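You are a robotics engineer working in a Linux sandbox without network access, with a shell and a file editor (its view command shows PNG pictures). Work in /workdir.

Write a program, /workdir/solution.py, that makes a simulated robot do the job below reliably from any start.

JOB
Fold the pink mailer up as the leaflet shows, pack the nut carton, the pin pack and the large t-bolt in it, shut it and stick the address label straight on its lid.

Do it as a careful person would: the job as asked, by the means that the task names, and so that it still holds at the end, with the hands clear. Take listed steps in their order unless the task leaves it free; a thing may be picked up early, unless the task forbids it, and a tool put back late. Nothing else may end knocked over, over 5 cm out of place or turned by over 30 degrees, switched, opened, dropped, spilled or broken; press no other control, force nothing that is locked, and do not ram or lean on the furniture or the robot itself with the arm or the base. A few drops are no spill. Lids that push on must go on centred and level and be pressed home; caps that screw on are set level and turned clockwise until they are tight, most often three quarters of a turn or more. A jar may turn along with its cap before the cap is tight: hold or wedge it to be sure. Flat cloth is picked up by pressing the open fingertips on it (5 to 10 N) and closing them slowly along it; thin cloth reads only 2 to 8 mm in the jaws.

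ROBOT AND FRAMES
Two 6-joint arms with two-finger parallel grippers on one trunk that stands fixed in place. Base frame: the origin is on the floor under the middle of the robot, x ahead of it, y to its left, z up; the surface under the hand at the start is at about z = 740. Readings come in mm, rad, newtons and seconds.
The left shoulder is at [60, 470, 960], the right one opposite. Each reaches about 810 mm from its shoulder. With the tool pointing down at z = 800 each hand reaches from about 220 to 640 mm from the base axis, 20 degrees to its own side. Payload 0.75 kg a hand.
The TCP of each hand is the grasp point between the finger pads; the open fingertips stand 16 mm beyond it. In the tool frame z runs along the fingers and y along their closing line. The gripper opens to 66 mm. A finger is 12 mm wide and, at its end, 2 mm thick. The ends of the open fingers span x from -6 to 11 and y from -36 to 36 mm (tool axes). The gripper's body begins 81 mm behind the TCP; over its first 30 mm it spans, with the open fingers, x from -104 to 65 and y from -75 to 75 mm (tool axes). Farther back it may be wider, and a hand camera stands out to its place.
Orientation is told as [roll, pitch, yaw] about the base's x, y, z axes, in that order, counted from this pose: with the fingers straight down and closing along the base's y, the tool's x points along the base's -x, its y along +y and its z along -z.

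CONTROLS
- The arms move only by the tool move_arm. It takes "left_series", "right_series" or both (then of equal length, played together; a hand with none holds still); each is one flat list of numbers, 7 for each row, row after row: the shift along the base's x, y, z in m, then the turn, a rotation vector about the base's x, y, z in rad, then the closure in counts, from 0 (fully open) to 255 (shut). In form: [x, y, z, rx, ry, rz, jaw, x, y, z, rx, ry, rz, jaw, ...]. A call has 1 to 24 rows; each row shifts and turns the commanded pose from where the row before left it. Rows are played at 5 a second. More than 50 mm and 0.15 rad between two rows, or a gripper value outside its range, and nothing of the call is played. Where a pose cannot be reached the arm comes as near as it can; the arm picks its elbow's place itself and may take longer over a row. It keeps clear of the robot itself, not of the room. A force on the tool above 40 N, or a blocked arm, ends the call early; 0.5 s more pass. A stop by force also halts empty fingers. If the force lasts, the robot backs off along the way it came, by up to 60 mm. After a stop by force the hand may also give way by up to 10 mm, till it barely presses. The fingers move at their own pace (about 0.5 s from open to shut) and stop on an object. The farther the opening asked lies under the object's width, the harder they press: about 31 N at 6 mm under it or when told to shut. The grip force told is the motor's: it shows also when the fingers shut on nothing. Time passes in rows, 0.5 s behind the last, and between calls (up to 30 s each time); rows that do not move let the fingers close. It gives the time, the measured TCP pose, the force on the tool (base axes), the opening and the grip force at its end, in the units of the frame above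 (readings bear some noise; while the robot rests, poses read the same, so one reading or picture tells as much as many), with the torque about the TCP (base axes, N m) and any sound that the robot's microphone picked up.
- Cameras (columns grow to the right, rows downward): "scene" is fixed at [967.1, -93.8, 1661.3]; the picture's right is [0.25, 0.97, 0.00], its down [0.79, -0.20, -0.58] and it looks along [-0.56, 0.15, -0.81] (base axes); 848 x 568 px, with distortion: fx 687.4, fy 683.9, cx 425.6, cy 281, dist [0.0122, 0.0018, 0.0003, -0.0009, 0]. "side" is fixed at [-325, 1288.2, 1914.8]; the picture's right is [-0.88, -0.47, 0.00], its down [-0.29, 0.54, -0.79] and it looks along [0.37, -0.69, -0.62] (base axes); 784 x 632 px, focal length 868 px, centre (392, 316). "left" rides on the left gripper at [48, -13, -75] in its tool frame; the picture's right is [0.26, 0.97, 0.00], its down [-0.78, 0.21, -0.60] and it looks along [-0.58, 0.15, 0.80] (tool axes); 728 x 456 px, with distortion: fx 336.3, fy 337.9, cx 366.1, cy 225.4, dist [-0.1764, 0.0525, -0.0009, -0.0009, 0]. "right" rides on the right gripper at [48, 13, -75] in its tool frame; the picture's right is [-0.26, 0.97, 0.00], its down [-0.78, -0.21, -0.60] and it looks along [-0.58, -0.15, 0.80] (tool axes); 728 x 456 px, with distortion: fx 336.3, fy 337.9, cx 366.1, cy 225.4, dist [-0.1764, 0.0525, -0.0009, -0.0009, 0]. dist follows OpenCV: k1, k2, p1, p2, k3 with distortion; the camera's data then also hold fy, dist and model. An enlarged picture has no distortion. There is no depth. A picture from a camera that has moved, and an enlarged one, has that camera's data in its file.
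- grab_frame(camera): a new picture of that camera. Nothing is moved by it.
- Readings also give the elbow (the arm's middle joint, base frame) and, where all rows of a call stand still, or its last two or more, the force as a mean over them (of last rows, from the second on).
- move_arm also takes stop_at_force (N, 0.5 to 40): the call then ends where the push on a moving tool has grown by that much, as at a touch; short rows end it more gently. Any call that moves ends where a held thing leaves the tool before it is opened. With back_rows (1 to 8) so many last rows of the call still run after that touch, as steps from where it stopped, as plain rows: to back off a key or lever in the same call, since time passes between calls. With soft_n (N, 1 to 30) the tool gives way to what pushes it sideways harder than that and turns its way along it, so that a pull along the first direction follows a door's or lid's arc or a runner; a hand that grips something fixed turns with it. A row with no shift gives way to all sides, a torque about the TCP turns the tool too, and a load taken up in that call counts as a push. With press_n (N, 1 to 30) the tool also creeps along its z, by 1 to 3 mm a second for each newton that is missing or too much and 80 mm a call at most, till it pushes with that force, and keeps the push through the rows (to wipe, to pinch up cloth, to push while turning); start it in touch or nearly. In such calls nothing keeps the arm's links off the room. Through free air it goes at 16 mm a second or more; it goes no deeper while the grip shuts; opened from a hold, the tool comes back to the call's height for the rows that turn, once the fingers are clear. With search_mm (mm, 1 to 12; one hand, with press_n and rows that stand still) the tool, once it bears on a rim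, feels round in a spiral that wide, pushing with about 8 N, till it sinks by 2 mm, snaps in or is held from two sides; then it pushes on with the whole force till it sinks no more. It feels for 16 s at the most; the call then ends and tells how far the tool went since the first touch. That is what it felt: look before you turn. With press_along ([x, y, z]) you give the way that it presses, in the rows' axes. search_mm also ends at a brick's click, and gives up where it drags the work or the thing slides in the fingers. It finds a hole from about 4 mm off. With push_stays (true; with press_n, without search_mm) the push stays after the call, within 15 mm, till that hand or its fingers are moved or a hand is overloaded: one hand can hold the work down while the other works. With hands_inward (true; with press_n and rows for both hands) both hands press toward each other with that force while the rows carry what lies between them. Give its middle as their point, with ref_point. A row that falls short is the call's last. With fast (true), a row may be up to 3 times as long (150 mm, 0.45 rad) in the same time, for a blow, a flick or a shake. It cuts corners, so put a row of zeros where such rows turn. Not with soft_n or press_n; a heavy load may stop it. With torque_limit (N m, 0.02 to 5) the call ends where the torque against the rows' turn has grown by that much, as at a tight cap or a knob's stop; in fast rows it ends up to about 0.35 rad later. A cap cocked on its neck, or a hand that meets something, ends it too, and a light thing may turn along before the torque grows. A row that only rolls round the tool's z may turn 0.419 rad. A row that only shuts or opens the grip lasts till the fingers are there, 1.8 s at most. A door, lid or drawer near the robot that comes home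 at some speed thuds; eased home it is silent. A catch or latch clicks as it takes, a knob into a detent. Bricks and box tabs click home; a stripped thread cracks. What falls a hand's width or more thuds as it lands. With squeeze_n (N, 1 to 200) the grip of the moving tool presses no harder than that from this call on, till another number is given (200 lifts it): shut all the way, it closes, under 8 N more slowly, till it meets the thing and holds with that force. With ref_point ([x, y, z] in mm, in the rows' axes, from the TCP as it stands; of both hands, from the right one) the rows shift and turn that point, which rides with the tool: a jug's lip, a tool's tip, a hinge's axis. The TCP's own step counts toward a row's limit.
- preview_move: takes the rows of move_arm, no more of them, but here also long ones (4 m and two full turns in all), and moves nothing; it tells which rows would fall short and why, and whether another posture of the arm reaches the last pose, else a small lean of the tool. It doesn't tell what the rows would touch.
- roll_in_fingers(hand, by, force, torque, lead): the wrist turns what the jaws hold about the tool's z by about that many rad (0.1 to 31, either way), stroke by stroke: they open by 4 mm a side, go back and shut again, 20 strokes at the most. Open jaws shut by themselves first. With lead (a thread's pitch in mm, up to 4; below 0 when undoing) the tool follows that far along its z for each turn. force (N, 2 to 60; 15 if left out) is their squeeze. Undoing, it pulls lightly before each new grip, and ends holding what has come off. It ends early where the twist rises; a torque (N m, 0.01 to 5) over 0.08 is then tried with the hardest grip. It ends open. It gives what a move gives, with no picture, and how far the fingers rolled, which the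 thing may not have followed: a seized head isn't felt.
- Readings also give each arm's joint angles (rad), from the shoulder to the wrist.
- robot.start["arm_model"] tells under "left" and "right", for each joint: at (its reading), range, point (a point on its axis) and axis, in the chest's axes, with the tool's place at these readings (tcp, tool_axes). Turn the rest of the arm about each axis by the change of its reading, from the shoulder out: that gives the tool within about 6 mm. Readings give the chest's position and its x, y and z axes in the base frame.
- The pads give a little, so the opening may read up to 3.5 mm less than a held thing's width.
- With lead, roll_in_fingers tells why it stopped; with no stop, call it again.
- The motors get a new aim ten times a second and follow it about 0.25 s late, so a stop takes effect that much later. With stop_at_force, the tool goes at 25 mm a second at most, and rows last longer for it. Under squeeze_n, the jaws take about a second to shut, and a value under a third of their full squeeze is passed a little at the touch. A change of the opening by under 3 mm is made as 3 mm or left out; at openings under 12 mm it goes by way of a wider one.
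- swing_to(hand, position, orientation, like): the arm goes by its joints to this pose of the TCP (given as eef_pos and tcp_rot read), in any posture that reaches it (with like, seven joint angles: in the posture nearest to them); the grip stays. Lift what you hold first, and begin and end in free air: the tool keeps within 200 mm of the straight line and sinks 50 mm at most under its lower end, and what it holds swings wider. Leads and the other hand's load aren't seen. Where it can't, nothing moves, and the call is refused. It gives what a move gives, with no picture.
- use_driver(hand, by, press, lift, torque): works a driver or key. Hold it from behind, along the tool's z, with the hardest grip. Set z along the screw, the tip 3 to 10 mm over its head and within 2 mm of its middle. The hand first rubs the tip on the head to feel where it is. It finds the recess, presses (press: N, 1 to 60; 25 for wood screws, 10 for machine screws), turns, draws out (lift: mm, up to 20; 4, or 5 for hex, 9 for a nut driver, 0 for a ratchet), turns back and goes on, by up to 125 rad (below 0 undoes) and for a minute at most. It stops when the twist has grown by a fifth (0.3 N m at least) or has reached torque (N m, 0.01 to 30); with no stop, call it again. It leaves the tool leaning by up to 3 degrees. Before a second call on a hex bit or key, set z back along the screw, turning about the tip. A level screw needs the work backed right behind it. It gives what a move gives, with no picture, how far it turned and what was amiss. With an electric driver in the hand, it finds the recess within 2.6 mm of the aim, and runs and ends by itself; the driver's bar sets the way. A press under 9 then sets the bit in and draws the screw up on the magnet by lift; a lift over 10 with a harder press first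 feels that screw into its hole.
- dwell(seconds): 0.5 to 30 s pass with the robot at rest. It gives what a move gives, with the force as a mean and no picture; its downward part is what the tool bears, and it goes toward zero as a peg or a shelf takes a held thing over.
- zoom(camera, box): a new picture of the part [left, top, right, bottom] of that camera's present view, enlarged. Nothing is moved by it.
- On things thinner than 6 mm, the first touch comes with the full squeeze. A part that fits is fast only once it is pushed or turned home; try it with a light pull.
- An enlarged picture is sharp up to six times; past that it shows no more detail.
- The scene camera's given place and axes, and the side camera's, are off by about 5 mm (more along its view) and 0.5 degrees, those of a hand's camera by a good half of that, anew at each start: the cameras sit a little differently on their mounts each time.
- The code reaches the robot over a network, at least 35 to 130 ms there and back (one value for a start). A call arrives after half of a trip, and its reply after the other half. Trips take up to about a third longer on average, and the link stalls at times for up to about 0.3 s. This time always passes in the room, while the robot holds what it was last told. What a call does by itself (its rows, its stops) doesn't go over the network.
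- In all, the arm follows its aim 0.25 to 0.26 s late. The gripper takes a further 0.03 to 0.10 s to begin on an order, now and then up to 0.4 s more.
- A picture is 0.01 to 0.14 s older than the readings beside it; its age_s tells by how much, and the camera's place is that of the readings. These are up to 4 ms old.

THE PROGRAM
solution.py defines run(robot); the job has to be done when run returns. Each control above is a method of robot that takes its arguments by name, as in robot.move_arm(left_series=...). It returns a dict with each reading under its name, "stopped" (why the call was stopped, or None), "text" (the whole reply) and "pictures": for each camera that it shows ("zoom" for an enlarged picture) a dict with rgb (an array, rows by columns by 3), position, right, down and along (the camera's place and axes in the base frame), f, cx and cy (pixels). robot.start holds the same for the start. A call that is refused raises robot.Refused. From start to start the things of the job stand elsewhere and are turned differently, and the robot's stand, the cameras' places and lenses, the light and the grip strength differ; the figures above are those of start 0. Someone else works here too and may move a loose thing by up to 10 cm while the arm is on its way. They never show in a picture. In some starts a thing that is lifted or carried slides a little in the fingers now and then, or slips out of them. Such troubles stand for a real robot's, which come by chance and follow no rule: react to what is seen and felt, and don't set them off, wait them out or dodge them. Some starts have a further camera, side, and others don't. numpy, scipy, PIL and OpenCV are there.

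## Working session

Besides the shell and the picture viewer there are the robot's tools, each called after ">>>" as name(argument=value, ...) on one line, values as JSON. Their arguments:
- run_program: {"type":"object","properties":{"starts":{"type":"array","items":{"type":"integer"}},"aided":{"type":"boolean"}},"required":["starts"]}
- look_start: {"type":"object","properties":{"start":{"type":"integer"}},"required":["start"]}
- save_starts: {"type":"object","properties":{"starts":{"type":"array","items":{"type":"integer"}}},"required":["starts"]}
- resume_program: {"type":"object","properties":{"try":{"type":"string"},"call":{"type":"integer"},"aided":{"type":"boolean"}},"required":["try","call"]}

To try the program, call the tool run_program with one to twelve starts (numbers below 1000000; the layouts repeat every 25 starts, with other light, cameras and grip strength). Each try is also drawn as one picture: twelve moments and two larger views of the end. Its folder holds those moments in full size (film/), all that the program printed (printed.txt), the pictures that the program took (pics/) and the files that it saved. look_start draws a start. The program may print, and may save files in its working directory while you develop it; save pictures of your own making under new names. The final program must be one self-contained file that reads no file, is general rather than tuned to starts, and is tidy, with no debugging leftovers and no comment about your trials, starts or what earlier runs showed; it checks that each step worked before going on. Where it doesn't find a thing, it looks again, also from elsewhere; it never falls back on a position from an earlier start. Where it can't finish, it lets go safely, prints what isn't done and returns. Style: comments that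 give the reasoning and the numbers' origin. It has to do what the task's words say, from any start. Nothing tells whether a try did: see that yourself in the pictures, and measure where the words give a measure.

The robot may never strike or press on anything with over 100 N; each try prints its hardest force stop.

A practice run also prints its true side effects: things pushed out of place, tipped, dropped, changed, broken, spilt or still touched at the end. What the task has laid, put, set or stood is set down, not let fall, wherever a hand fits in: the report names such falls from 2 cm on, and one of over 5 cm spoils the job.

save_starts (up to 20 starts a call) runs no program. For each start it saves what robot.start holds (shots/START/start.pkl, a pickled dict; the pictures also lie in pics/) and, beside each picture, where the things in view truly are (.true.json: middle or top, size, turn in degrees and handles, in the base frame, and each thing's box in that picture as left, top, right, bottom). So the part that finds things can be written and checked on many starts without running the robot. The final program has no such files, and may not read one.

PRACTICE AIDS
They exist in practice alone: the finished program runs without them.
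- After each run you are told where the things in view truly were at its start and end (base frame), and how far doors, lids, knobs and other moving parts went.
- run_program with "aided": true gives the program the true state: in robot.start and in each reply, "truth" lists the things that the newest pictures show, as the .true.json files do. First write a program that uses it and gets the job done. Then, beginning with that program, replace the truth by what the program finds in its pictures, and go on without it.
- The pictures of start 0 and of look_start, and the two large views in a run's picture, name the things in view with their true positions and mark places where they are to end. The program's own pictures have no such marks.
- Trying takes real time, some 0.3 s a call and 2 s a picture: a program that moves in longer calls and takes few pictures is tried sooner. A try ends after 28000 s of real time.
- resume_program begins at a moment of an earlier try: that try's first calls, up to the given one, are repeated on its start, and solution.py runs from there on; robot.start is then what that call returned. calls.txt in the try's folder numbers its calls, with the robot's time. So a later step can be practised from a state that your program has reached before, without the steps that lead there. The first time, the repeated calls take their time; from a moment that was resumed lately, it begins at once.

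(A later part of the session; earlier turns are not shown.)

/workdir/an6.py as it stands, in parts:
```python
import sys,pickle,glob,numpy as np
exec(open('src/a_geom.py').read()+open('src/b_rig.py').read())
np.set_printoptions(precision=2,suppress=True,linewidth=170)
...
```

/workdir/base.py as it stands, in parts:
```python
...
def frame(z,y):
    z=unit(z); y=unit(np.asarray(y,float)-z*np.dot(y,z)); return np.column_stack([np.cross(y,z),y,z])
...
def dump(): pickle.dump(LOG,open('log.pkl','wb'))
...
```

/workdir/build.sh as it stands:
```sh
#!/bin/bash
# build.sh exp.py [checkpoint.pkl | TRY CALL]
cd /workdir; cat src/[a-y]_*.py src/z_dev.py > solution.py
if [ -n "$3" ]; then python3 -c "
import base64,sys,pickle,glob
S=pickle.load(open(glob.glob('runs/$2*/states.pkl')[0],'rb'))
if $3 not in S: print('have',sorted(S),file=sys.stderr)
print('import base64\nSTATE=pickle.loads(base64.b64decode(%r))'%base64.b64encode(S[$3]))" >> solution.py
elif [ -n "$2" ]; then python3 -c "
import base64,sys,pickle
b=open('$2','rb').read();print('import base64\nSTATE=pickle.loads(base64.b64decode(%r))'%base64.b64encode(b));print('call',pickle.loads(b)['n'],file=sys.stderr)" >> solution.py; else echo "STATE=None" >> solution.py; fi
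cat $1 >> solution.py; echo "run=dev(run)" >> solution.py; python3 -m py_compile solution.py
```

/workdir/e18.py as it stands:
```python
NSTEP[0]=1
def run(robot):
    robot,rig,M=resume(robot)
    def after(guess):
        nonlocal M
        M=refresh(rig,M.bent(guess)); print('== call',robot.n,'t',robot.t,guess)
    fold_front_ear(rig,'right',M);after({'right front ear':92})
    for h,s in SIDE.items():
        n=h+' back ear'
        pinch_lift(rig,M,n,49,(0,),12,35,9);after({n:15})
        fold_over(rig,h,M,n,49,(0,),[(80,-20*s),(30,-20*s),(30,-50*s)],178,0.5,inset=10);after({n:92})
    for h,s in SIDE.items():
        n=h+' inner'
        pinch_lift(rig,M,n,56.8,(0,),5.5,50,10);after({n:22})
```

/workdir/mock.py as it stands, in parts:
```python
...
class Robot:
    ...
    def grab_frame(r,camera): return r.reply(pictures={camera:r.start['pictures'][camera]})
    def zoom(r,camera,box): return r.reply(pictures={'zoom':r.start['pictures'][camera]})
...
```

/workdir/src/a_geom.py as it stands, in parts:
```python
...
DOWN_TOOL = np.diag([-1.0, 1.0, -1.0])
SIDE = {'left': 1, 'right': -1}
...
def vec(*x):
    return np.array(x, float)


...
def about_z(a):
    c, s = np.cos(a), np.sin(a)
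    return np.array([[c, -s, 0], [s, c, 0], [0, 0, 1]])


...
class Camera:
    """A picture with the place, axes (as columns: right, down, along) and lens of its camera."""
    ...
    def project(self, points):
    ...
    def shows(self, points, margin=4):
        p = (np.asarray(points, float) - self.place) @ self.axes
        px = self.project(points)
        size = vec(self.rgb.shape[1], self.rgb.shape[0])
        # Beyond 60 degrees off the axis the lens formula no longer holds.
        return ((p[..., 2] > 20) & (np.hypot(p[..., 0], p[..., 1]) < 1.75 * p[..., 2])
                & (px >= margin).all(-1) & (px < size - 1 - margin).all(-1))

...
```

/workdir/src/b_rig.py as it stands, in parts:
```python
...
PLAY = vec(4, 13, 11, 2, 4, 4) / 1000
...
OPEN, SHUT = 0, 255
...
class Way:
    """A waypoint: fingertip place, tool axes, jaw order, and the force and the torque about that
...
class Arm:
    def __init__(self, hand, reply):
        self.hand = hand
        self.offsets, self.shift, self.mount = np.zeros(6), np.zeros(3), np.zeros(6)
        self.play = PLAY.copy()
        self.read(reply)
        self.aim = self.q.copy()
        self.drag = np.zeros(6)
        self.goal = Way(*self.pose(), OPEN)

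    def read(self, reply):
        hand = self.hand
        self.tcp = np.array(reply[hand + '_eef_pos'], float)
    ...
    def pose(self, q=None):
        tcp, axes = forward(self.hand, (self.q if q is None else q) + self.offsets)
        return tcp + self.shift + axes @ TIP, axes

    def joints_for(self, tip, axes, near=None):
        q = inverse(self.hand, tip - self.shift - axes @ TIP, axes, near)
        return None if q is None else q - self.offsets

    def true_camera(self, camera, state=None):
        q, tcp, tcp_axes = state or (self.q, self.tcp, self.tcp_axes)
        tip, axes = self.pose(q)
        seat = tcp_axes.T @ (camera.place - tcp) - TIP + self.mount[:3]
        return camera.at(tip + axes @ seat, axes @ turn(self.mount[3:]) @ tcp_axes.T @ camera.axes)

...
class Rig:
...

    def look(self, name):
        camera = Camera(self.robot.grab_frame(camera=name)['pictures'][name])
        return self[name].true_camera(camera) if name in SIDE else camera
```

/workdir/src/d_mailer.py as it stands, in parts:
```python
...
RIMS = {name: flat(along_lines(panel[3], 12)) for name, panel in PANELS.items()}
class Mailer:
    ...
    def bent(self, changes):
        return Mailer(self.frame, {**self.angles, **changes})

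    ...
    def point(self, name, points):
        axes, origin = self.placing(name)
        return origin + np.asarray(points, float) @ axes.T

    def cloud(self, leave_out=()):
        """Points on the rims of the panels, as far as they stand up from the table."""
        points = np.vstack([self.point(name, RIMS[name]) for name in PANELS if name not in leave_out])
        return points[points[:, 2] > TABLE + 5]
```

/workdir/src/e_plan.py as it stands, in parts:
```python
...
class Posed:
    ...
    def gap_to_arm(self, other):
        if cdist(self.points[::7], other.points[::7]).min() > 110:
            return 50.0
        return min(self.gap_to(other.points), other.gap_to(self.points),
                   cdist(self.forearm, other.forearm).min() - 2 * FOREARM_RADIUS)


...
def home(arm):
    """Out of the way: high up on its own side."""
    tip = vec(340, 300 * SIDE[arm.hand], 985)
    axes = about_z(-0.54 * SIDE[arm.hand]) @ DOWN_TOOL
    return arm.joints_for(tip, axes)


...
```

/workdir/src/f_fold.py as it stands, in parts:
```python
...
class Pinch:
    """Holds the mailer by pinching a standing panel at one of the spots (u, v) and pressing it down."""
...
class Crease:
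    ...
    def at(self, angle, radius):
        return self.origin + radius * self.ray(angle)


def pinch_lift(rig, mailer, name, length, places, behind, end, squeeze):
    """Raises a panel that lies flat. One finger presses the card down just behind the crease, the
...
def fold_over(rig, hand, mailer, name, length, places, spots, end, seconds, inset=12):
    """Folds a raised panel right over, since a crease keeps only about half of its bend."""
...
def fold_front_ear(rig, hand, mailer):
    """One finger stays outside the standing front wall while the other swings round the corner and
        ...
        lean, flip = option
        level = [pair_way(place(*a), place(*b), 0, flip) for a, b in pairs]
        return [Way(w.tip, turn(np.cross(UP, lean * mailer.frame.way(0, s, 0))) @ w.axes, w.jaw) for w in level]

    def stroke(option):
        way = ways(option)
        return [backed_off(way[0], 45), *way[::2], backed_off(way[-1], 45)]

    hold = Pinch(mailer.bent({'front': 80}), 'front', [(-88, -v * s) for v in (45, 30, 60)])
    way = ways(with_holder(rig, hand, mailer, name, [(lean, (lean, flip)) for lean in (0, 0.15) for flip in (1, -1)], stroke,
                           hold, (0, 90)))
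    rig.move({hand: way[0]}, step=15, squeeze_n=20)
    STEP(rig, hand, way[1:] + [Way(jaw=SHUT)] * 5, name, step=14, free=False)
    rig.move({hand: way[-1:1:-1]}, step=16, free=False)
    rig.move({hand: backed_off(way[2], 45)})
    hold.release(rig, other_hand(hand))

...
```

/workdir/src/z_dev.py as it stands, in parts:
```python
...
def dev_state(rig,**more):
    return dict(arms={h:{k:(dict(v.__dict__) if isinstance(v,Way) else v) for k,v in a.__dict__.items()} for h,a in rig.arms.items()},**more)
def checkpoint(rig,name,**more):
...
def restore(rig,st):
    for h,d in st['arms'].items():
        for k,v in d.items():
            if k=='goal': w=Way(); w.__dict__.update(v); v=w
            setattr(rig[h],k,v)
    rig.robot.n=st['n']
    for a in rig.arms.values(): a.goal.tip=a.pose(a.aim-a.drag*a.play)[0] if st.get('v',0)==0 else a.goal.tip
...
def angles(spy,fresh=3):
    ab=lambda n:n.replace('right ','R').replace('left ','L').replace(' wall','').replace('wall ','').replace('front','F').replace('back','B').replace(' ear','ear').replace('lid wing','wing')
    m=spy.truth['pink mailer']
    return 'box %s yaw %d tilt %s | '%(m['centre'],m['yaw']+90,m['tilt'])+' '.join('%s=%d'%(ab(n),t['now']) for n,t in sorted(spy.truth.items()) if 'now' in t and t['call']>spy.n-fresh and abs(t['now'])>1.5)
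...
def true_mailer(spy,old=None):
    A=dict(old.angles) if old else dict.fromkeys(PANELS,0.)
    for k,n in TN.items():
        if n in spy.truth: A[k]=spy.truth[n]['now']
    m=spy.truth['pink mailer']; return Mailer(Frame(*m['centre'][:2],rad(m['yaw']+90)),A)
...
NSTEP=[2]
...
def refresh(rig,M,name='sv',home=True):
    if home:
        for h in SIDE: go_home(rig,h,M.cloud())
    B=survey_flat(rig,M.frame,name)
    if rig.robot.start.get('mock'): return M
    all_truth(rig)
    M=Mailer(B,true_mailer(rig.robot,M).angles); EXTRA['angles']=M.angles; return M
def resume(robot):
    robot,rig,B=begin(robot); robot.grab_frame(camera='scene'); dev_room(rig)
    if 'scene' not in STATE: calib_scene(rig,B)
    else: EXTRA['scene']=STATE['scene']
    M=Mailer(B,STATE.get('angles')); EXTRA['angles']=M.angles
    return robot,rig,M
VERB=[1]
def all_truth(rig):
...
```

View /workdir/start0/pics/000_scene.png

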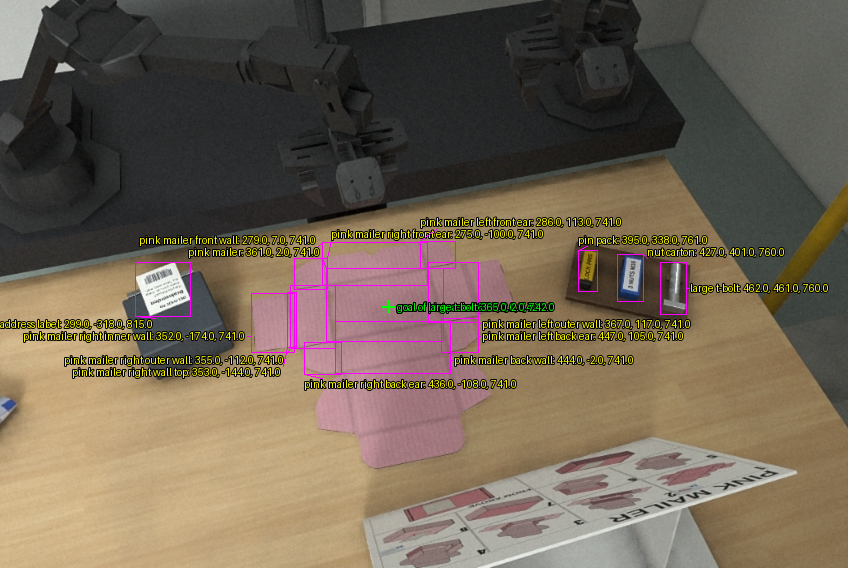

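```bash
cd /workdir
python3 - <<'E'
import pickle,numpy as np
for s in range(25):
    d=pickle.load(open(f'shots/{s}/start.pkl','rb'));p=d['pictures']['scene']
    print(s,np.round(p['position']),np.round(p['along'],2),round(p['f']),p['rgb'].shape[:2],'side' in d['pictures'] and np.round(d['pictures']['side']['position']))
E
cat top.py; cat summ2.py | head -30
```

```text
0 [ 967.  -94. 1661.] [-0.56  0.15 -0.81] 687 (568, 848) [-325. 1288. 1915.]
1 [ 310.  598. 1472.] [ 0.18 -0.72 -0.67] 543 (568, 848) [ 860. -742. 1472.]
2 [ 236. -803. 1547.] [ 0.13  0.71 -0.69] 608 (568, 848) [  126. -1369.  2026.]
3 [ 379. -848. 1538.] [-0.08  0.73 -0.67] 578 (568, 848) [-141.  414. 1638.]
4 [ 263.  892. 1404.] [ 0.1  -0.76 -0.64] 671 (568, 848) [1084. -143. 1528.]
5 [  -54. -1194.  1604.] [ 0.28  0.76 -0.58] 764 (568, 848) [ 895.  445. 1434.]
6 [ 918. -453. 1506.] [-0.66  0.33 -0.68] 668 (568, 848) [-432.  929. 1989.]
7 [ 154.  746. 1438.] [ 0.26 -0.71 -0.65] 599 (568, 848) [-243.  769. 2282.]
8 [ 853. -481. 1576.] [-0.5   0.37 -0.78] 658 (568, 848) [ 197. -647. 1576.]
9 [-268. -480. 1885.] [ 0.48  0.39 -0.78] 764 (568, 848) [ 936.  -54. 1616.]
10 [ 202.  471. 1671.] [ 0.16 -0.44 -0.88] 603 (568, 848) [ -87. -430. 1606.]
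11 [ 271. -813. 1447.] [ 0.13  0.78 -0.61] 656 (568, 848) [  160. -1425.  1865.]
12 [ 156. -768. 1419.] [ 0.1   0.78 -0.61] 633 (568, 848) [ 118.  847. 1419.]
13 [ 294. -924. 1355.] [ 0.03  0.83 -0.55] 757 (568, 848) [  270. -1585.  1708.]
14 [ 429. -742. 1589.] [ 0.05  0.63 -0.77] 586 (568, 848) [  370. -1527.  1808.]
15 [  87.  566. 1646.] [ 0.24 -0.5  -0.83] 603 (568, 848) [ 235. -687. 1531.]
16 [ 259.  885. 1400.] [ 0.03 -0.77 -0.63] 695 (568, 848) [-369. 1376. 1762.]
17 [  84. -777. 1333.] [ 0.4   0.74 -0.54] 764 (568, 848) [ 406.  663. 1386.]
18 [-109.  198. 1601.] [ 0.46 -0.34 -0.82] 573 (568, 848) [-422.  459. 2235.]
19 [ 328.  829. 1390.] [ 0.01 -0.78 -0.63] 705 (568, 848) [1145.  338. 1436.]
20 [ 190.  798. 1366.] [ 0.15 -0.76 -0.64] 726 (568, 848) [ -492. -1181.  1734.]
21 [ 492. -778. 1472.] [-0.07  0.75 -0.65] 613 (568, 848) [   15. -1304.  1925.]
22 [ 203. -774. 1475.] [ 0.18  0.71 -0.68] 696 (568, 848) [ -401. -1147.  1930.]
23 [ 914. -528. 1506.] [-0.55  0.57 -0.61] 737 (568, 848) [ 131.  833. 1506.]
24 [ 119. -835. 1363.] [ 0.29  0.74 -0.6 ] 764 (568, 848) [-180.  350. 1364.]
import sys,pickle,numpy as np,cv2
exec(open('src/a_geom.py').read())
ims=[]
for s in map(int,sys.argv[1:]):
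    st=pickle.load(open(f'shots/{s}/start.pkl','rb'));c=Camera(st['pictures']['scene'])
    X,Y=np.meshgrid(np.arange(900,0,-3.),np.arange(660,-660,-3.),indexing='ij')
    im=cv2.remap(c.rgb,*c.project(np.stack([X,Y,0*X+740],-1)).astype('f4').transpose(2,0,1),1)[...,::-1].copy()
    for x in range(100,900,100): cv2.line(im,(0,(900-x)//3),(8,(900-x)//3),(0,255,0))
    cv2.line(im,(220,0),(220,300),(0,255,0));cv2.putText(im,str(s),(10,20),0,.7,(0,255,255),2);ims.append(im)
while len(ims)%4: ims.append(0*ims[0])
cv2.imwrite('v/a.png',np.vstack([np.hstack(ims[i:i+4]) for i in range(0,len(ims),4)]))
import json,glob,numpy as np
for s in range(25):
    T={}
    for f in glob.glob(f'shots/{s}/pics/*.true.json'):
        for t in json.load(open(f))['things']: T[t['name']]=t
    m=T['pink mailer'];y=np.radians(m['yaw']+90);R=np.array([[np.cos(y),np.sin(y)],[-np.sin(y),np.cos(y)]])
    o=f"{s:2d} xy {m['centre'][0]:.0f} {m['centre'][1]:5.0f} yaw {m['yaw']+90:4.0f} side {len(glob.glob(f'shots/{s}/pics/*side.png'))}"
    for n in('nut carton','address label'):
        if n in T:
            p=R@(np.array(T[n]['centre'][:2])-m['centre'][:2]); o+=f" | {n[:3]} xy {T[n]['centre'][0]:.0f} {T[n]['centre'][1]:.0f} uv {p[0]:5.0f} {p[1]:5.0f} yaw {T[n]['yaw']-m['yaw']-90:5.0f}"
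    print(o)
```

```bash
cd /workdir; python3 summ2.py; python3 top.py $(seq 0 15); 
```

```text
 0 xy 361     2 yaw   -3 side 1 | nut xy 427 401 uv    45   402 yaw    63 | add xy 299 -318 uv   -45  -323 yaw   -73
 1 xy 387  -165 yaw  -18 side 1 | nut xy 470 222 uv   -41   394 yaw     8 | add xy 389 -475 uv    98  -294 yaw   -43
 2 xy 322   -67 yaw   -6 side 1 | nut xy 432 294 uv    72   371 yaw  -100 | add xy 340 -422 uv    55  -351 yaw   -65
 3 xy 322   -52 yaw  -17 side 1 | nut xy 311 297 uv  -113   331 yaw   134 | add xy 319 -446 uv   112  -378 yaw   -55
 4 xy 317   -29 yaw  -22 side 1 | nut xy 356 415 uv  -130   426 yaw   111 | add xy 339 -353 uv   142  -292 yaw   -76
 5 xy 291  -154 yaw    2 side 1 | nut xy 361 239 uv    84   390 yaw  -182 | add xy 335 -541 uv    30  -388 yaw   -84
 6 xy 299  -116 yaw   -3 side 1 | nut xy 310 271 uv    -9   387 yaw     7 | add xy 338 -461 uv    57  -342 yaw   -48
 7 xy 298   -80 yaw   14 side 1 | nut xy 430 344 uv   231   379 yaw    62 | add xy 389 -389 uv    14  -322 yaw  -109
 8 xy 359  -187 yaw   22 side 1 | nut xy 444 263 uv   247   385 yaw     8 | add xy 446 -447 uv   -17  -274 yaw   -87
 9 xy 304   -67 yaw   23 side 1 | nut xy 425 367 uv   281   352 yaw   -77 | add xy 359 -374 uv   -69  -304 yaw   -86
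10 xy 319   -91 yaw   -3 side 1 | nut xy 342 288 uv     3   380 yaw   -33 | add xy 307 -372 uv     3  -281 yaw  -112
11 xy 344  -124 yaw  -16 side 1 | nut xy 425 282 uv   -34   413 yaw    21 | add xy 344 -365 uv    66  -232 yaw  -101
12 xy 284   -31 yaw  -13 side 1 | nut xy 331 397 uv   -50   428 yaw   101 | add xy 255 -354 uv    44  -321 yaw   -50
13 xy 262  -201 yaw  -11 side 1 | nut xy 395 197 uv    55   416 yaw   149 | add xy 323 -430 uv   104  -213 yaw  -111
14 xy 426  -172 yaw   -6 side 1 | nut xy 490 168 uv    28   345 yaw   -88 | add xy 495 -450 uv    98  -269 yaw  -106
15 xy 352   -41 yaw  -29 side 1 | nut xy 427 406 uv  -151   427 yaw  -149 | add xy 348 -353 uv   148  -275 yaw   -68
16 xy 337   -76 yaw  -28 side 1 | nut xy 310 369 uv  -233   380 yaw   179 | add xy 394 -382 uv   194  -243 yaw   -42
17 xy 354  -163 yaw    0 side 1 | nut xy 392 186 uv    38   349 yaw  -155 | add xy 427 -358 uv    73  -195 yaw  -119
18 xy 300  -208 yaw   -8 side 1 | nut xy 313 134 uv   -35   340 yaw  -160 | add xy 334 -487 uv    72  -272 yaw  -103
19 xy 316  -175 yaw    2 side 1 | nut xy 370 306 uv    71   479 yaw   147 | add xy 361 -422 uv    36  -248 yaw  -127
20 xy 248   -30 yaw  -33 side 1 | nut xy 280 325 uv  -167   315 yaw   -88 | add xy 326 -346 uv   238  -223 yaw   -79
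21 xy 356  -166 yaw   -2 side 1 | nut xy 391 230 uv    21   397 yaw    64 | add xy 444 -365 uv    95  -196 yaw  -117
22 xy 351   -74 yaw  -48 side 1 | nut xy 360 272 uv  -251   238 yaw  -127 | add xy 324 -391 uv   218  -232 yaw   -74
23 xy 338   102 yaw   19 side 1 | nut xy 362 415 uv   125   288 yaw    92 | add xy 320 -327 uv  -157  -400 yaw   -99
24 xy 325  -203 yaw  -27 side 1 | nut xy 419 157 uv   -80   363 yaw   201 | add xy 399 -450 uv   178  -186 yaw   -98
```

View /workdir/v/a.png

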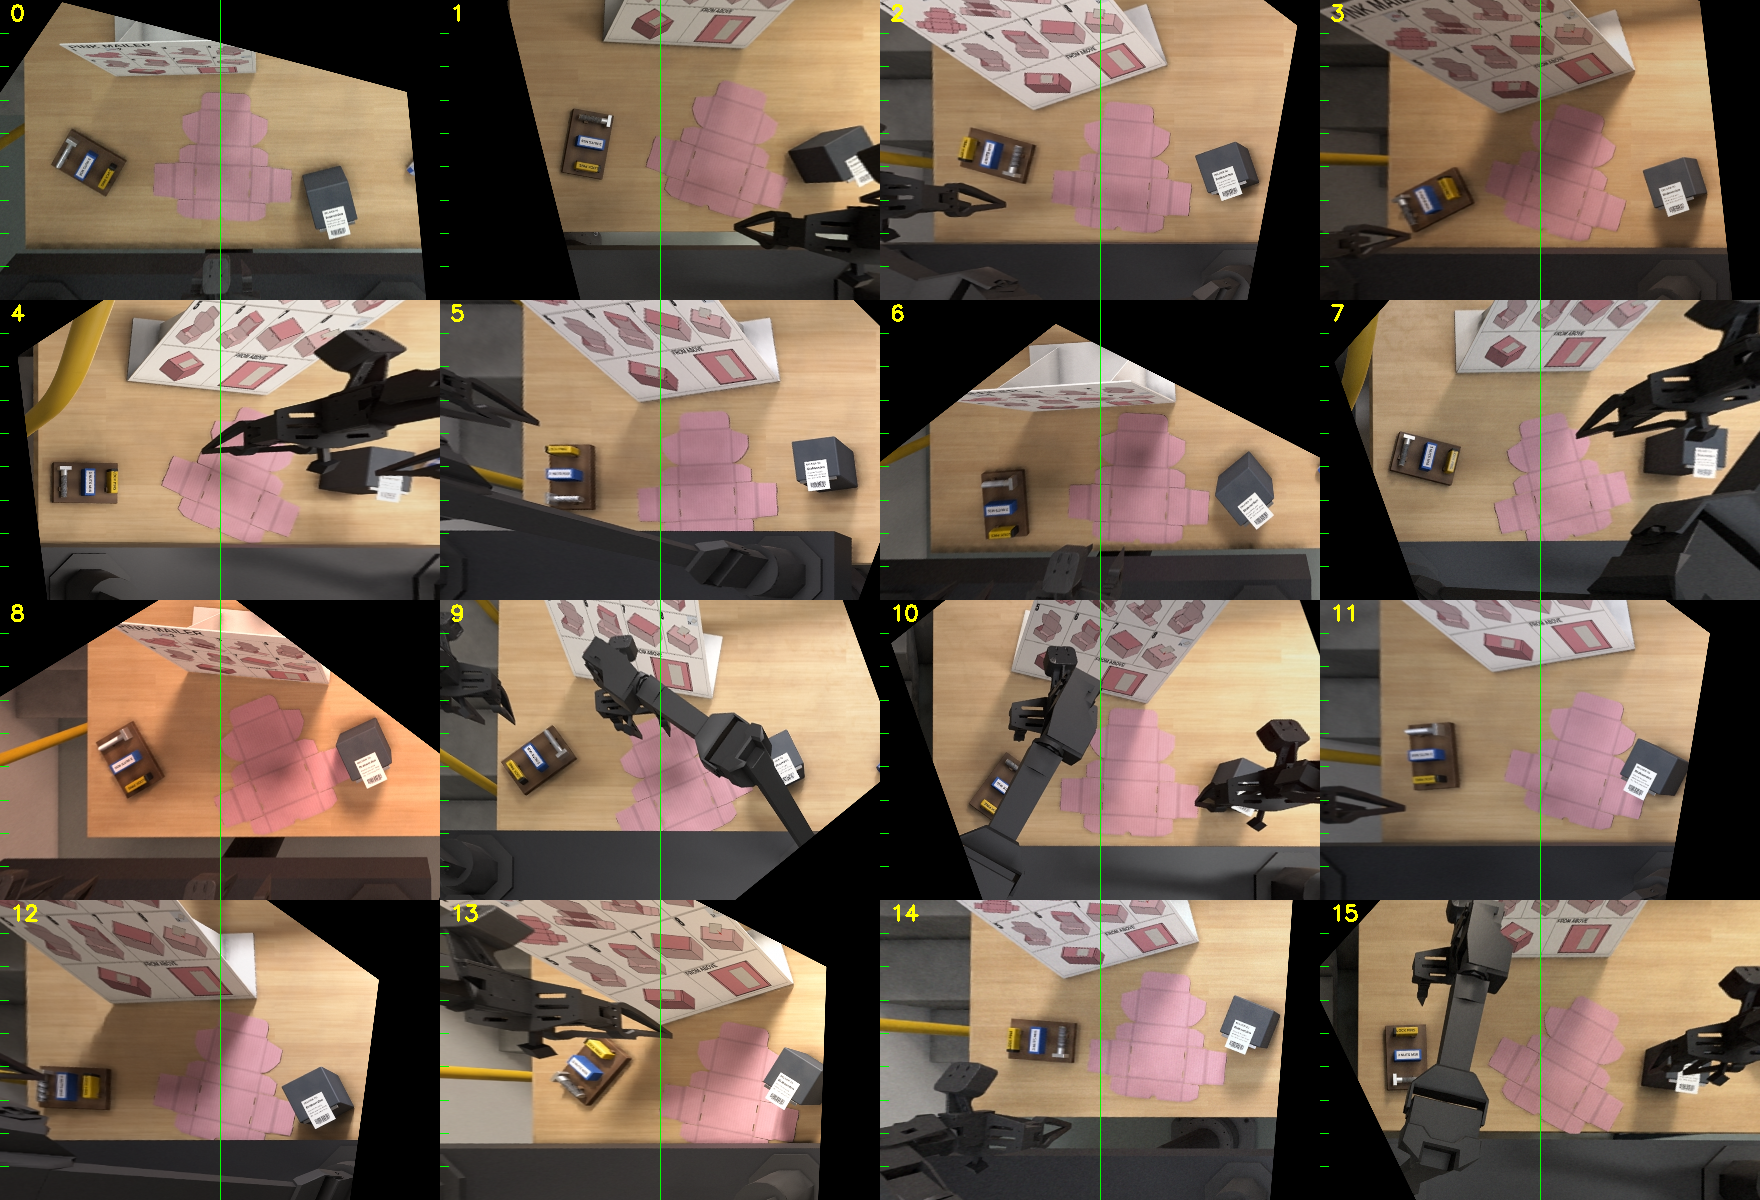

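```bash
cd /workdir; python3 - <<'E'
s=open('src/f_fold.py').read()
s=s.replace("hold = Pinch(mailer.bent({'front': 80}), 'front', [(-88, -v * s) for v in (45, 30, 60)])","hold = Pinch(mailer.bent({'front': 80}), 'front', [(-98, -v * s) for v in (45, 35, 55)], 24)")
open('src/f_fold.py','w').write(s)
E
cat > t1.py <<'E'
def run(robot):
    robot,rig,M=resume(robot); print(M.angles,M.frame.origin)
    global choose_pair
    def cp(firsts,second,what,limit=6.):
        print([(c.option,c.cost) for c in firsts])
        for f in firsts:
            p=second(f,60); print(p and (p.option,p.cost, min(a.gap_to_arm(b) for a in p.poses for b in f.poses)))
        raise SystemExit
    choose_pair=cp
    fold_front_ear(rig,'right',M)
E
./build.sh t1.py 027 84; python3 mock.py
```

```text
{'base': 0.0, 'front': 79.8, 'back': -0.0, 'lid': -0.0, 'flap': 0.0, 'left front ear': 98.7, 'left back ear': 0.1, 'left outer': 0.1, 'left top': -0.0, 'left inner': -0.0, 'left wing': 0.0, 'right front ear': -0.5, 'right back ear': 0.1, 'right outer': 0.0, 'right top': -0.0, 'right inner': -0.0, 'right wing': 0.1} [359.2  -1.5 740. ]
[((0, -1), np.float64(0.014505069287648723)), ((0.15, -1), np.float64(0.16244498328437298))]
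(((-98, 55), (np.float64(0.7999999999999996), -1)), np.float64(7.035575757992033), np.float64(14.520750510039846))
(((-98, 45), (np.float64(0.7999999999999996), -1)), np.float64(2.986217206948108), np.float64(20.74235612647507))
```

```bash
cd /workdir; python3 - <<'E'
s=open('src/e_plan.py').read()
s=s.replace('''    tip = vec(340, 300 * SIDE[arm.hand], 985)
    axes = about_z(-0.54 * SIDE[arm.hand]) @ DOWN_TOOL
    return arm.joints_for(tip, axes)''','''    return arm.joints_for(*arm.lookout)''')
open('src/e_plan.py','w').write(s)
s=open('src/b_rig.py').read()
s=s.replace('''        self.goal = Way(*self.pose(), OPEN)

''','''        self.goal = Way(*self.pose(), OPEN)
        self.lookout = vec(330, 230 * SIDE[hand], 965), about_z(-1.1 * SIDE[hand]) @ DOWN_TOOL

''')
s=s.replace('''    def look(self, name):
        camera = Camera(self.robot.grab_frame(camera=name)['pictures'][name])
        return self[name].true_camera(camera) if name in SIDE else camera
''','''    def look(self, name, points=None):
        """A new picture; with points, one that is enlarged to hold just them."""
        if points is None:
            camera = Camera(self.robot.grab_frame(camera=name)['pictures'][name])
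        else:
            camera = Camera(self.robot.zoom(camera=name, box=self.box_round(name, points))['pictures']['zoom'])
        return self[name].true_camera(camera) if name in SIDE else camera

    def box_round(self, name, points):
        start = self.robot.start
        camera = Camera(start['pictures'][name])
        if name in SIDE:
            then, now = Arm(name, start), self[name]
            moved = now.tcp_axes @ then.tcp_axes.T
            camera = now.true_camera(camera.at(now.tcp + moved @ (camera.place - then.tcp), moved @ camera.axes))
        size = vec(*camera.rgb.shape[1::-1])
        pixels = camera.project(points[camera.shows(points, -150)]).clip(0, size)
        if not len(pixels):
            return [0, 0, *map(int, size)]
        low, high = pixels.min(0), pixels.max(0)
        extent = size * np.clip(((high - low + 16) / size).max(), 1 / 6, 1)
        corner = np.clip((low + high - extent) / 2, 0, size - extent)
        return [int(x) for x in np.r_[corner, corner + extent]]
''')
open('src/b_rig.py','w').write(s)
s=open('src/z_dev.py').read()
s=s.replace('''    M=Mailer(B,true_mailer(rig.robot,M).angles); EXTRA['angles']=M.angles; return M
''','''    M=Mailer(B,true_mailer(rig.robot,M).angles); EXTRA['angles']=M.angles
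    if home and KEEP[0]:
        pts=np.vstack([M.cloud(),M.point('base',RIMS['base'])]); cams=[rig.look(h,pts) for h in SIDE]
        for h,c in zip(SIDE,cams): cv2.imwrite('h_%03d_%s.jpg'%(rig.robot.n,h),c.rgb[...,::-1])
        pickle.dump(dict(cams=[(c.picture,c.place,c.axes) for c in cams],B=(*B.origin[:2],B.yaw),angles=M.angles),open('view_%03d.pkl'%rig.robot.n,'wb'))
    return M
KEEP=[1]
''')
s=s.replace("            setattr(rig[h],k,v)","            if k!='lookout': setattr(rig[h],k,v)")
open('src/z_dev.py','w').write(s)
E
./build.sh e18.py 027 84; python3 mock.py
```

```text
plan right front ear ([0.15, -1.0], 0.16) ([-98.0, 45.0, 0.8, -1.0], 2.99)
   93 right front ear box [361.0, 2.0, 741.0] yaw -3 tilt 0 |  | l dP [ -7.3  11.1 -11.4] dR 2.3 F [0. 0. 0.] op 0.0 r dP [-1.4  2.9  9. ] dR 1.1 F [0. 0. 0.] op 0.0
== call 100 t 38.300000000000004 {'right front ear': 92}
plan lift left back ear left (0, (np.float64(0.20000000000000007), -1)) 0.1
   closed l dP [-13.8   9.  -26.2] dR 3.6 F [0. 0. 0.] op 46.0 0
   109 lift left back ear box [361.0, 2.0, 741.0] yaw -3 tilt 0 |  | l dP [-15.5   7.2 -34.7] dR 4.2 F [0. 0. 0.] op 46.0
== call 112 t 64.9 {'left back ear': 15}
plan left back ear ([0.0, 0.0, 1.0], 0.03) ([30.0, -50.0, 0.75, 0.45, 3.14], 1.49)
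   121 left back ear box [361.0, 2.0, 741.0] yaw -3 tilt 0 |  | l dP [-2.2 -3.3 -7. ] dR 0.4 F [0. 0. 0.] op 24.0 r dP [-10.5 -13.5 -33.9] dR 3.9 F [0. 0. 0.] op 0.0
== call 128 t 96.39999999999998 {'left back ear': 92}
plan lift right back ear right (0, (np.float64(-0.19999999999999996), -1)) 0.06
   closed r dP [-11.3 -11.3 -23.9] dR 3.6 F [0. 0. 0.] op 46.0 0
   137 lift right back ear box [361.0, 2.0, 741.0] yaw -3 tilt 0 |  | r dP [-12.3  -8.8 -32.2] dR 3.8 F [0. 0. 0.] op 46.0
== call 140 t 121.99999999999996 {'right back ear': 15}
plan right back ear ([0.0, 0.0, -1.0], 0.01) ([30.0, 50.0, 0.75, -0.45, 0.0], 1.46)
   149 right back ear box [361.0, 2.0, 741.0] yaw -3 tilt 0 |  | l dP [ -9.9  14.7 -35.3] dR 3.9 F [0. 0. 0.] op 0.0 r dP [-0.3  1.3 -6.7] dR 0.3 F [0. 0. 0.] op 24.0
== call 156 t 152.89999999999992 {'right back ear': 92}
plan lift left inner left (0, (np.float64(-0.19999999999999996), 1)) 4.59
   closed l dP [ -8.6   9.1 -16.7] dR 2.8 F [0. 0. 0.] op 47.3 0
   165 lift left inner box [361.0, 2.0, 741.0] yaw -3 tilt 0 |  | l dP [-11.9   4.7 -26.4] dR 2.7 F [0. 0. 0.] op 47.3
== call 168 t 180.0999999999999 {'left inner': 22}
last call 168Traceback (most recent call last):
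  File "/workdir/mock.py", line 29, in <module>
    t=time.time();G['run'](Robot());print('cpu',round(time.time()-t,1))
                  ~~~~~~~~^^^^^^^^^
  File "/workdir/solution.py", line 1081, in run
    try: f(robot)
         ~^^^^^^^
  File "/workdir/solution.py", line 1170, in run
    pinch_lift(rig,M,n,56.8,(0,),5.5,50,10);after({n:22})
    ~~~~~~~~~~^^^^^^^^^^^^^^^^^^^^^^^^^^^^^
  File "/workdir/solution.py", line 908, in pinch_lift
    raise Trouble(f'the hands cannot get at the {name}')
<run_path>.Trouble: the hands cannot get at the right inner
```

```bash
cd /workdir
cat > e19.py <<'E'
NSTEP[0]=1
def run(robot):
    robot,rig,M=resume(robot); mock=robot.start.get('mock')
    def after(guess):
        nonlocal M
        M=refresh(rig,M.bent(guess)); print('== call',robot.n,'t',robot.t,guess)
    after({})
    for h,s in SIDE.items():
        n=h+' inner'
        pinch_lift(rig,M,n,56.8,(0,),5.5,45,10);after({n:20})
    for i in range(3):
        if M.angles['front']<5:
            pinch_lift(rig,M,'front',58.3,(-40,40),3.5,30,12);after({'front':10})
    fold_over(rig,'left',M,'front',58.3,(-35,-55),[(22,-20),(22,-50)],143,8);after({'front':85})
    for h,s in SIDE.items():
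        fold_front_ear(rig,h,M);after({h+' front ear':92})
    for h,s in SIDE.items():
        n=h+' back ear'
        pinch_lift(rig,M,n,49,(0,),12,35,9);after({n:15})
        fold_over(rig,h,M,n,49,(0,),[(80,-20*s),(30,-20*s),(30,-50*s)],178,0.5,inset=10);after({n:92})
E
./build.sh e19.py cp0_cal.pkl; python3 mock.py | grep -v '^  '
```

```text
== call 29 t 3.8000000000000003 {}
plan lift left inner left (0, (np.float64(1.1102230246251565e-16), 1)) 0.02
== call 41 t 29.4 {'left inner': 20}
plan lift right inner right (0, (np.float64(-0.6), -1)) 2.44
== call 54 t 59.1 {'right inner': 20}
plan lift front left (-40, (np.float64(1.1102230246251565e-16), -1)) 0.01
== call 65 t 82.6 {'front': 10}
plan front ([-55.0, 0.0, 1.0], 0.2) ([22.0, -50.0, 0.55, 0.9, 3.93], 0.53)
== call 83 t 120.49999999999996 {'front': 85}
plan left front ear ([0.15, 1.0], 0.16) ([-98.0, -45.0, -0.8, 1.0], 3.47)
== call 99 t 161.89999999999992 {'left front ear': 92}
plan right front ear ([0.15, -1.0], 0.16) ([-98.0, 45.0, 0.8, -1.0], 3.03)
== call 115 t 203.49999999999991 {'right front ear': 92}
plan lift left back ear left (0, (np.float64(0.20000000000000007), 1)) 0.08
== call 127 t 229.29999999999993 {'left back ear': 15}
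plan left back ear ([0.0, 0.0, 1.0], 0.01) ([30.0, -50.0, 0.75, 0.45, 3.14], 1.56)
== call 143 t 260.5999999999999 {'left back ear': 92}
plan lift right back ear right (0, (np.float64(-0.19999999999999996), -1)) 0.07
== call 155 t 286.4 {'right back ear': 15}
plan right back ear ([0.0, 0.2, 1.0], 0.32) ([30.0, 50.0, 0.35, 0.0, 5.5], 2.18)
== call 171 t 319.10000000000014 {'right back ear': 92}
last call 171
cpu 29.7call 26
```

>>> resume_program(try="008_start0", call=26, aided=true)

```text
start 0: the program crashed; ended at 35 s after 7 calls; force stops 0; side effects: none; picture: runs/028_start0/film.png
truly, at the start (base frame, mm): pink mailer middle [361.0, 2.0, 741.0], turned -93.0 degrees; nut carton middle [427.0, 401.0, 760.0], turned 60.0 degrees; pink mailer inside top [365.0, 2.0, 742.0], turned -93.0 degrees; pin pack middle [395.0, 338.0, 761.0], turned 60.0 degrees; large t-bolt middle [462.0, 461.0, 760.0], turned 60.0 degrees; address label middle [299.0, -318.0, 815.0], turned -76.0 degrees; pink mailer front wall middle [279.0, 7.0, 741.0], turned to 0.0 degrees (shut 90.0, open 0.0); pink mailer right outer wall middle [355.0, -112.0, 741.0], turned to -0.0 degrees (shut 90.0, open 0.0); pink mailer back wall middle [444.0, -2.0, 741.0], turned to -0.0 degrees (shut 90.0, open 0.0); pink mailer right front ear middle [275.0, -100.0, 741.0], turned to -0.0 degrees (shut 90.0, open 0.0); pink mailer right wall top middle [353.0, -144.0, 741.0], turned to 0.0 degrees (shut 90.0, open 0.0); pink mailer right back ear middle [436.0, -108.0, 741.0], turned to 0.0 degrees (shut 90.0, open 0.0); pink mailer right inner wall middle [352.0, -174.0, 741.0], turned to 0.0 degrees (shut 90.0, open 0.0); pink mailer left outer wall middle [367.0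, 117.0, 741.0], turned to -0.0 degrees (shut 90.0, open 0.0); pink mailer left front ear middle [286.0, 113.0, 741.0], turned to -0.0 degrees (shut 90.0, open 0.0); pink mailer left back ear middle [447.0, 105.0, 741.0], turned to 0.0 degrees (shut 90.0, open 0.0)
truly, at the end (base frame, mm): pink mailer middle [361.0, 2.0, 741.0], turned -93.0 degrees; nut carton middle [427.0, 401.0, 760.0], turned 60.0 degrees; pink mailer inside top [365.0, 2.0, 742.0], turned -93.0 degrees; pin pack middle [395.0, 338.0, 761.0], turned 60.0 degrees; large t-bolt middle [462.0, 461.0, 760.0], turned 60.0 degrees; address label middle [299.0, -318.0, 815.0], turned -76.0 degrees; label feeder middle [341.0, -308.0, 777.0], turned -76.0 degrees; pink mailer right inner wall middle [352.0, -174.0, 741.0], turned to 0.0 degrees (shut 90.0, open 0.0); pink mailer left inner wall middle [370.0, 179.0, 741.0], turned to 0.0 degrees (shut 90.0, open 0.0); pink mailer left wall top middle [369.0, 149.0, 741.0], turned to 0.0 degrees (shut 90.0, open 0.0); pink mailer right wall top middle [353.0, -144.0, 741.0], turned to 0.0 degrees (shut 90.0, open 0.0); pink mailer left outer wall middle [367.0, 117.0, 741.0], turned to -0.0 degrees (shut 90.0, open 0.0); pink mailer right outer wall middle [355.0, -112.0, 741.0], turned to -0.0 degrees (shut 90.0, open 0.0); pink mailer left front ear middle [286.0, 113.0, 741.0], turned to -0.0 degrees (shut 90.0, open 0.0); pink mailer right front ear middle [275.0, -100.0, 741.0], turned to -0.0 degrees (shut 90.0, open 0.0); pink mailer right back ear middle [436.0, -108.0, 741.0], turned to 0.0 degrees (shut 90.0, open 0.0)
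truly, parts that move: pink mailer front wall turns from 90 (shut) to 0 (open) degrees: 0 at the start, 0 to 0 on the way, 0 at the end; pink mailer right outer wall turns from 90 (shut) to 0 (open) degrees: -0 at the start, -0 to -0 on the way, -0 at the end; pink mailer back wall turns from 90 (shut) to 0 (open) degrees: -0 at the start, -0 to -0 on the way, -0 at the end; pink mailer right front ear turns from 90 (shut) to 0 (open) degrees: -0 at the start, -0 to -0 on the way, -0 at the end; pink mailer right wall top turns from 90 (shut) to 0 (open) degrees: 0 at the start, 0 to 0 on the way, 0 at the end; pink mailer right back ear turns from 90 (shut) to 0 (open) degrees: 0 at the start, 0 to 0 on the way, 0 at the end; pink mailer right inner wall turns from 90 (shut) to 0 (open) degrees: 0 at the start, 0 to 0 on the way, 0 at the end; pink mailer left outer wall turns from 90 (shut) to 0 (open) degrees: -0 at the start, -0 to -0 on the way, -0 at the end
   survey [359.2   2.8] -3.10 hits 411 | box [361.0, 2.0, 741.0] yaw -3 tilt 0 | 
last call 33
Traceback (most recent call last):
  File "solution.py", line 1081, in run
    try: f(robot)
         ~^^^^^^^
  File "solution.py", line 1163, in run
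    after({})
    ~~~~~^^^^
  File "solution.py", line 1162, in after
    M=refresh(rig,M.bent(guess)); print('== call',robot.n,'t',robot.t,guess)
  File "solution.py", line 1137, in refresh
    pts=np.vstack([M.cloud(),M.point('base',RIMS['base'])]); cams=[rig.look(h,pts) for h in SIDE]
                                                                   ~~~~~~~~^^^^^^^
  File "solution.py", line 323, in look
    camera = Camera(self.robot.zoom(camera=name, box=self.box_round(name, points))['pictures']['zoom'])
                                                     ~~~~~~~~~~~~~~^^^^^^^^^^^^^^
  File "solution.py", line 328, in box_round
    camera = Camera(start['pictures'][name])
                    ~~~~~~~~~~~~~~~~~^^^^^^
KeyError: 'left'
```

```bash
cd /workdir; python3 - <<'E'
s=open('src/b_rig.py').read()
i=s.index("    def look(self, name, points=None):")
s=s[:i]+'''    def look(self, name):
        camera = Camera(self.robot.grab_frame(camera=name)['pictures'][name])
        if name not in SIDE:
            return camera
        arm = self[name]
        arm.eye = camera.at(arm.tcp_axes.T @ (camera.place - arm.tcp), arm.tcp_axes.T @ camera.axes)
        return arm.true_camera(camera)

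    def look_at(self, hand, points):
        """A picture from a hand that is enlarged to hold just the points."""
        arm = self[hand]
        if arm.eye is None:
            self.look(hand)
        camera = arm.true_camera(arm.eye.at(arm.tcp + arm.tcp_axes @ arm.eye.place, arm.tcp_axes @ arm.eye.axes))
        size = vec(*camera.rgb.shape[1::-1])
        pixels = camera.project(points[camera.shows(points, -150)]).clip(0, size)
        low, high = (pixels.min(0), pixels.max(0)) if len(pixels) else (0 * size, size)
        extent = size * np.clip(((high - low + 16) / size).max(), 1 / 6, 1)
        corner = np.clip((low + high - extent) / 2, 0, size - extent)
        box = [int(x) for x in np.r_[corner, corner + extent]]
        return arm.true_camera(Camera(self.robot.zoom(camera=hand, box=box)['pictures']['zoom']))
'''
s=s.replace("        self.play = PLAY.copy()\n","        self.play, self.eye = PLAY.copy(), None\n")
open('src/b_rig.py','w').write(s)
s=open('src/z_dev.py').read()
s=s.replace("rig.look(h,pts)","rig.look_at(h,pts)").replace("for k,v in a.__dict__.items()} for h,a","for k,v in a.__dict__.items() if k!='eye'} for h,a")
open('src/z_dev.py','w').write(s)
E
./build.sh e19.py cp0_cal.pkl
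```

```text
call 26
```

>>> resume_program(try="008_start0", call=26, aided=true)

```text
start 0: the program ran to its end; ended at 398 s after 222 calls; force stops 0; side effects: none; picture: runs/029_start0/film.png
truly, at the start (base frame, mm): pink mailer middle [361.0, 2.0, 741.0], turned -93.0 degrees; nut carton middle [427.0, 401.0, 760.0], turned 60.0 degrees; pink mailer inside top [365.0, 2.0, 742.0], turned -93.0 degrees; pin pack middle [395.0, 338.0, 761.0], turned 60.0 degrees; large t-bolt middle [462.0, 461.0, 760.0], turned 60.0 degrees; address label middle [299.0, -318.0, 815.0], turned -76.0 degrees; pink mailer front wall middle [279.0, 7.0, 741.0], turned to 0.0 degrees (shut 90.0, open 0.0); pink mailer right outer wall middle [355.0, -112.0, 741.0], turned to -0.0 degrees (shut 90.0, open 0.0); pink mailer back wall middle [444.0, -2.0, 741.0], turned to -0.0 degrees (shut 90.0, open 0.0); pink mailer right front ear middle [275.0, -100.0, 741.0], turned to -0.0 degrees (shut 90.0, open 0.0); pink mailer right wall top middle [353.0, -144.0, 741.0], turned to 0.0 degrees (shut 90.0, open 0.0); pink mailer right back ear middle [436.0, -108.0, 741.0], turned to 0.0 degrees (shut 90.0, open 0.0); pink mailer right inner wall middle [352.0, -174.0, 741.0], turned to 0.0 degrees (shut 90.0, open 0.0); pink mailer left outer wall middle [367.0, 117.0, 741.0], turned to -0.0 degrees (shut 90.0, open 0.0); pink mailer left front ear middle [286.0, 113.0, 741.0], turned to -0.0 degrees (shut 90.0, open 0.0); pink mailer left back ear middle [447.0, 105.0, 741.0], turned to 0.0 degrees (shut 90.0, open 0.0)
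truly, at the end (base frame, mm): pink mailer middle [364.0, 8.0, 741.0], turned -98.0 degrees; nut carton middle [427.0, 401.0, 760.0], turned 60.0 degrees; pink mailer inside top [368.0, 7.0, 742.0], turned -98.0 degrees; pin pack middle [395.0, 338.0, 761.0], turned 60.0 degrees; large t-bolt middle [462.0, 461.0, 760.0], turned 60.0 degrees; address label middle [299.0, -318.0, 815.0], turned -76.0 degrees; label feeder middle [341.0, -308.0, 777.0], turned -76.0 degrees; pink mailer left inner wall middle [387.0, 182.0, 750.0], turned to 18.3 degrees (shut 90.0, open 0.0); pink mailer right inner wall middle [341.0, -167.0, 750.0], turned to 17.5 degrees (shut 90.0, open 0.0); pink mailer left front ear middle [341.0, 93.0, 771.0], turned to 94.9 degrees (shut 90.0, open 0.0); pink mailer left wall top middle [383.0, 153.0, 741.0], turned to 0.0 degrees (shut 90.0, open 0.0); pink mailer right wall top middle [345.0, -137.0, 741.0], turned to 0.9 degrees (shut 90.0, open 0.0); pink mailer right front ear middle [320.0, -69.0, 771.0], turned to 93.9 degrees (shut 90.0, open 0.0); pink mailer left outer wall middle [379.0, 122.0, 741.0], turned to 0.3 degrees (shut 90.0, open 0.0); pink mailer right outer wall middle [349.0, -106.0, 741.0], turned to 0.0 degrees (shut 90.0, open 0.0); pink mailer right back ear middle [434.0, -84.0, 764.0], turned to 95.3 degrees (shut 90.0, open 0.0)
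truly, parts that move: pink mailer front wall turns from 90 (shut) to 0 (open) degrees: 0 at the start, 0 to 142.9 on the way, 83.3 at the end; pink mailer right outer wall turns from 90 (shut) to 0 (open) degrees: -0 at the start, -0.2 to 0.6 on the way, 0 at the end; pink mailer back wall turns from 90 (shut) to 0 (open) degrees: -0 at the start, -0.1 to 0.1 on the way, -0 at the end; pink mailer right front ear turns from 90 (shut) to 0 (open) degrees: -0 at the start, -10.1 to 172 on the way, 93.9 at the end; pink mailer right wall top turns from 90 (shut) to 0 (open) degrees: 0 at the start, 0 to 5.3 on the way, 0.9 at the end; pink mailer right back ear turns from 90 (shut) to 0 (open) degrees: 0 at the start, 0 to 172 on the way, 95.3 at the end; pink mailer right inner wall turns from 90 (shut) to 0 (open) degrees: 0 at the start, 0 to 42.9 on the way, 17.5 at the end; pink mailer left outer wall turns from 90 (shut) to 0 (open) degrees: -0 at the start, -0.1 to 0.7 on the way, 0.3 at the end
 13. ] op 1.5
   survey [361.2  -1.8] -6.08 hits 215 | box [363.0, -2.0, 741.0] yaw -6 tilt 0 | LFear=96 Linner=18 Rinner=17
== call 148 t 223.5 {'left front ear': 92}
plan right front ear ([0.15, -1.0], 0.16) ([-98.0, 45.0, 0.8, -1.0], 2.92)
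   158 right front ear box [367.0, -1.0, 741.0] yaw -6 tilt 0 | F=78 LFear=100 Linner=18 RFear=172 Rinner=17 | l dP [ 0.3 -1.1  3.8] dR 0.7 F [ 2.1 -1.8 21.4] op 1.5 r dP [ 0.3 -1.7 -2.1] dR 2.2 F [4.2 6.8 0.4] op 5.8
   survey [362.5   4.2] -7.07 hits 202 | box [365.0, 4.0, 741.0] yaw -7 tilt 0 | LFear=94 Linner=18 RFear=94 Rinner=17
== call 170 t 264.8 {'right front ear': 92}
plan lift left back ear left (0, (np.float64(0.20000000000000007), -1)) 0.1
   closed l dP [-0.4  0.7  0.3] dR 0.5 F [-7.4  7.9 25.9] op 61.0 6.2
   180 lift left back ear box [364.0, 6.0, 741.0] yaw -7 tilt 0 | F=83 LBear=36 LFear=94 Linner=18 | l dP [ 0.  -0.2  1.3] dR 0.7 F [-7.2  9.1 22.5] op 58.4
   survey [361.6   8. ] -7.32 hits 185 | box [364.0, 8.0, 741.0] yaw -7 tilt 0 | LFear=94 Linner=18 RFear=94 Rinner=17
== call 188 t 290.7 {'left back ear': 15}
plan left back ear ([0.0, 0.0, 1.0], 0.02) ([30.0, -50.0, 0.75, 0.45, 3.14], 1.67)
   197 left back ear box [364.0, 8.0, 741.0] yaw -7 tilt 0 | F=83 LBear=172 RFear=94 | l dP [0.4 3.5 2.3] dR 0.8 F [-3.3  6.9 11.3] op 26.6 r dP [ 0.3  0.2 -0.2] dR 0.4 F [-1.  -1.4 18.5] op 0.0
   survey [362.5   7.9] -7.76 hits 181 | box [364.0, 8.0, 741.0] yaw -8 tilt 0 | LFear=94 Linner=18 RFear=94 Rinner=17
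== call 209 t 329.9 {'left back ear': 92}
plan lift right back ear right (0, (np.float64(-0.19999999999999996), 1)) 0.09
   closed r dP [-0.4 -0.9 -0.3] dR 0.6 F [-4.5 -6.3 21.7] op 59.5 8.9
   218 lift right back ear box [364.0, 7.0, 741.0] yaw -7 tilt 0 | F=83 LBear=94 RBear=37 RFear=93 Rinner=17 | r dP [-0.5  0.1  0.1] dR 0.3 F [-6.  -8.  20.2] op 56.3
   survey [362.1   7.2] -7.87 hits 170 | box [364.0, 7.0, 741.0] yaw -8 tilt 0 | LFear=94 Linner=18 RBear=15 RFear=93 Rinner=17
== call 226 t 354.3 {'right back ear': 15}
plan right back ear ([0.0, 0.2, 1.0], 0.18) ([30.0, 50.0, 0.35, 0.0, 5.5], 2.53)
   236 right back ear box [365.0, 7.0, 741.0] yaw -8 tilt 0 | F=83 LBear=94 LFear=94 RBear=172 RFear=93 | l dP [-0.5 -0.5 -0.3] dR 0.8 F [-5.9  5.4 26.9] op 0.0 r dP [-0.9 -3.8  0.4] dR 1.1 F [-11.1 -14.5  13.2] op 25.9
   survey [362.1   7.7] -7.61 hits 160 | box [364.0, 8.0, 741.0] yaw -8 tilt 0 | LFear=94 Linner=18 RBear=95 RFear=93 Rinner=17
== call 248 t 398.0 {'right back ear': 92}
last call 248
```

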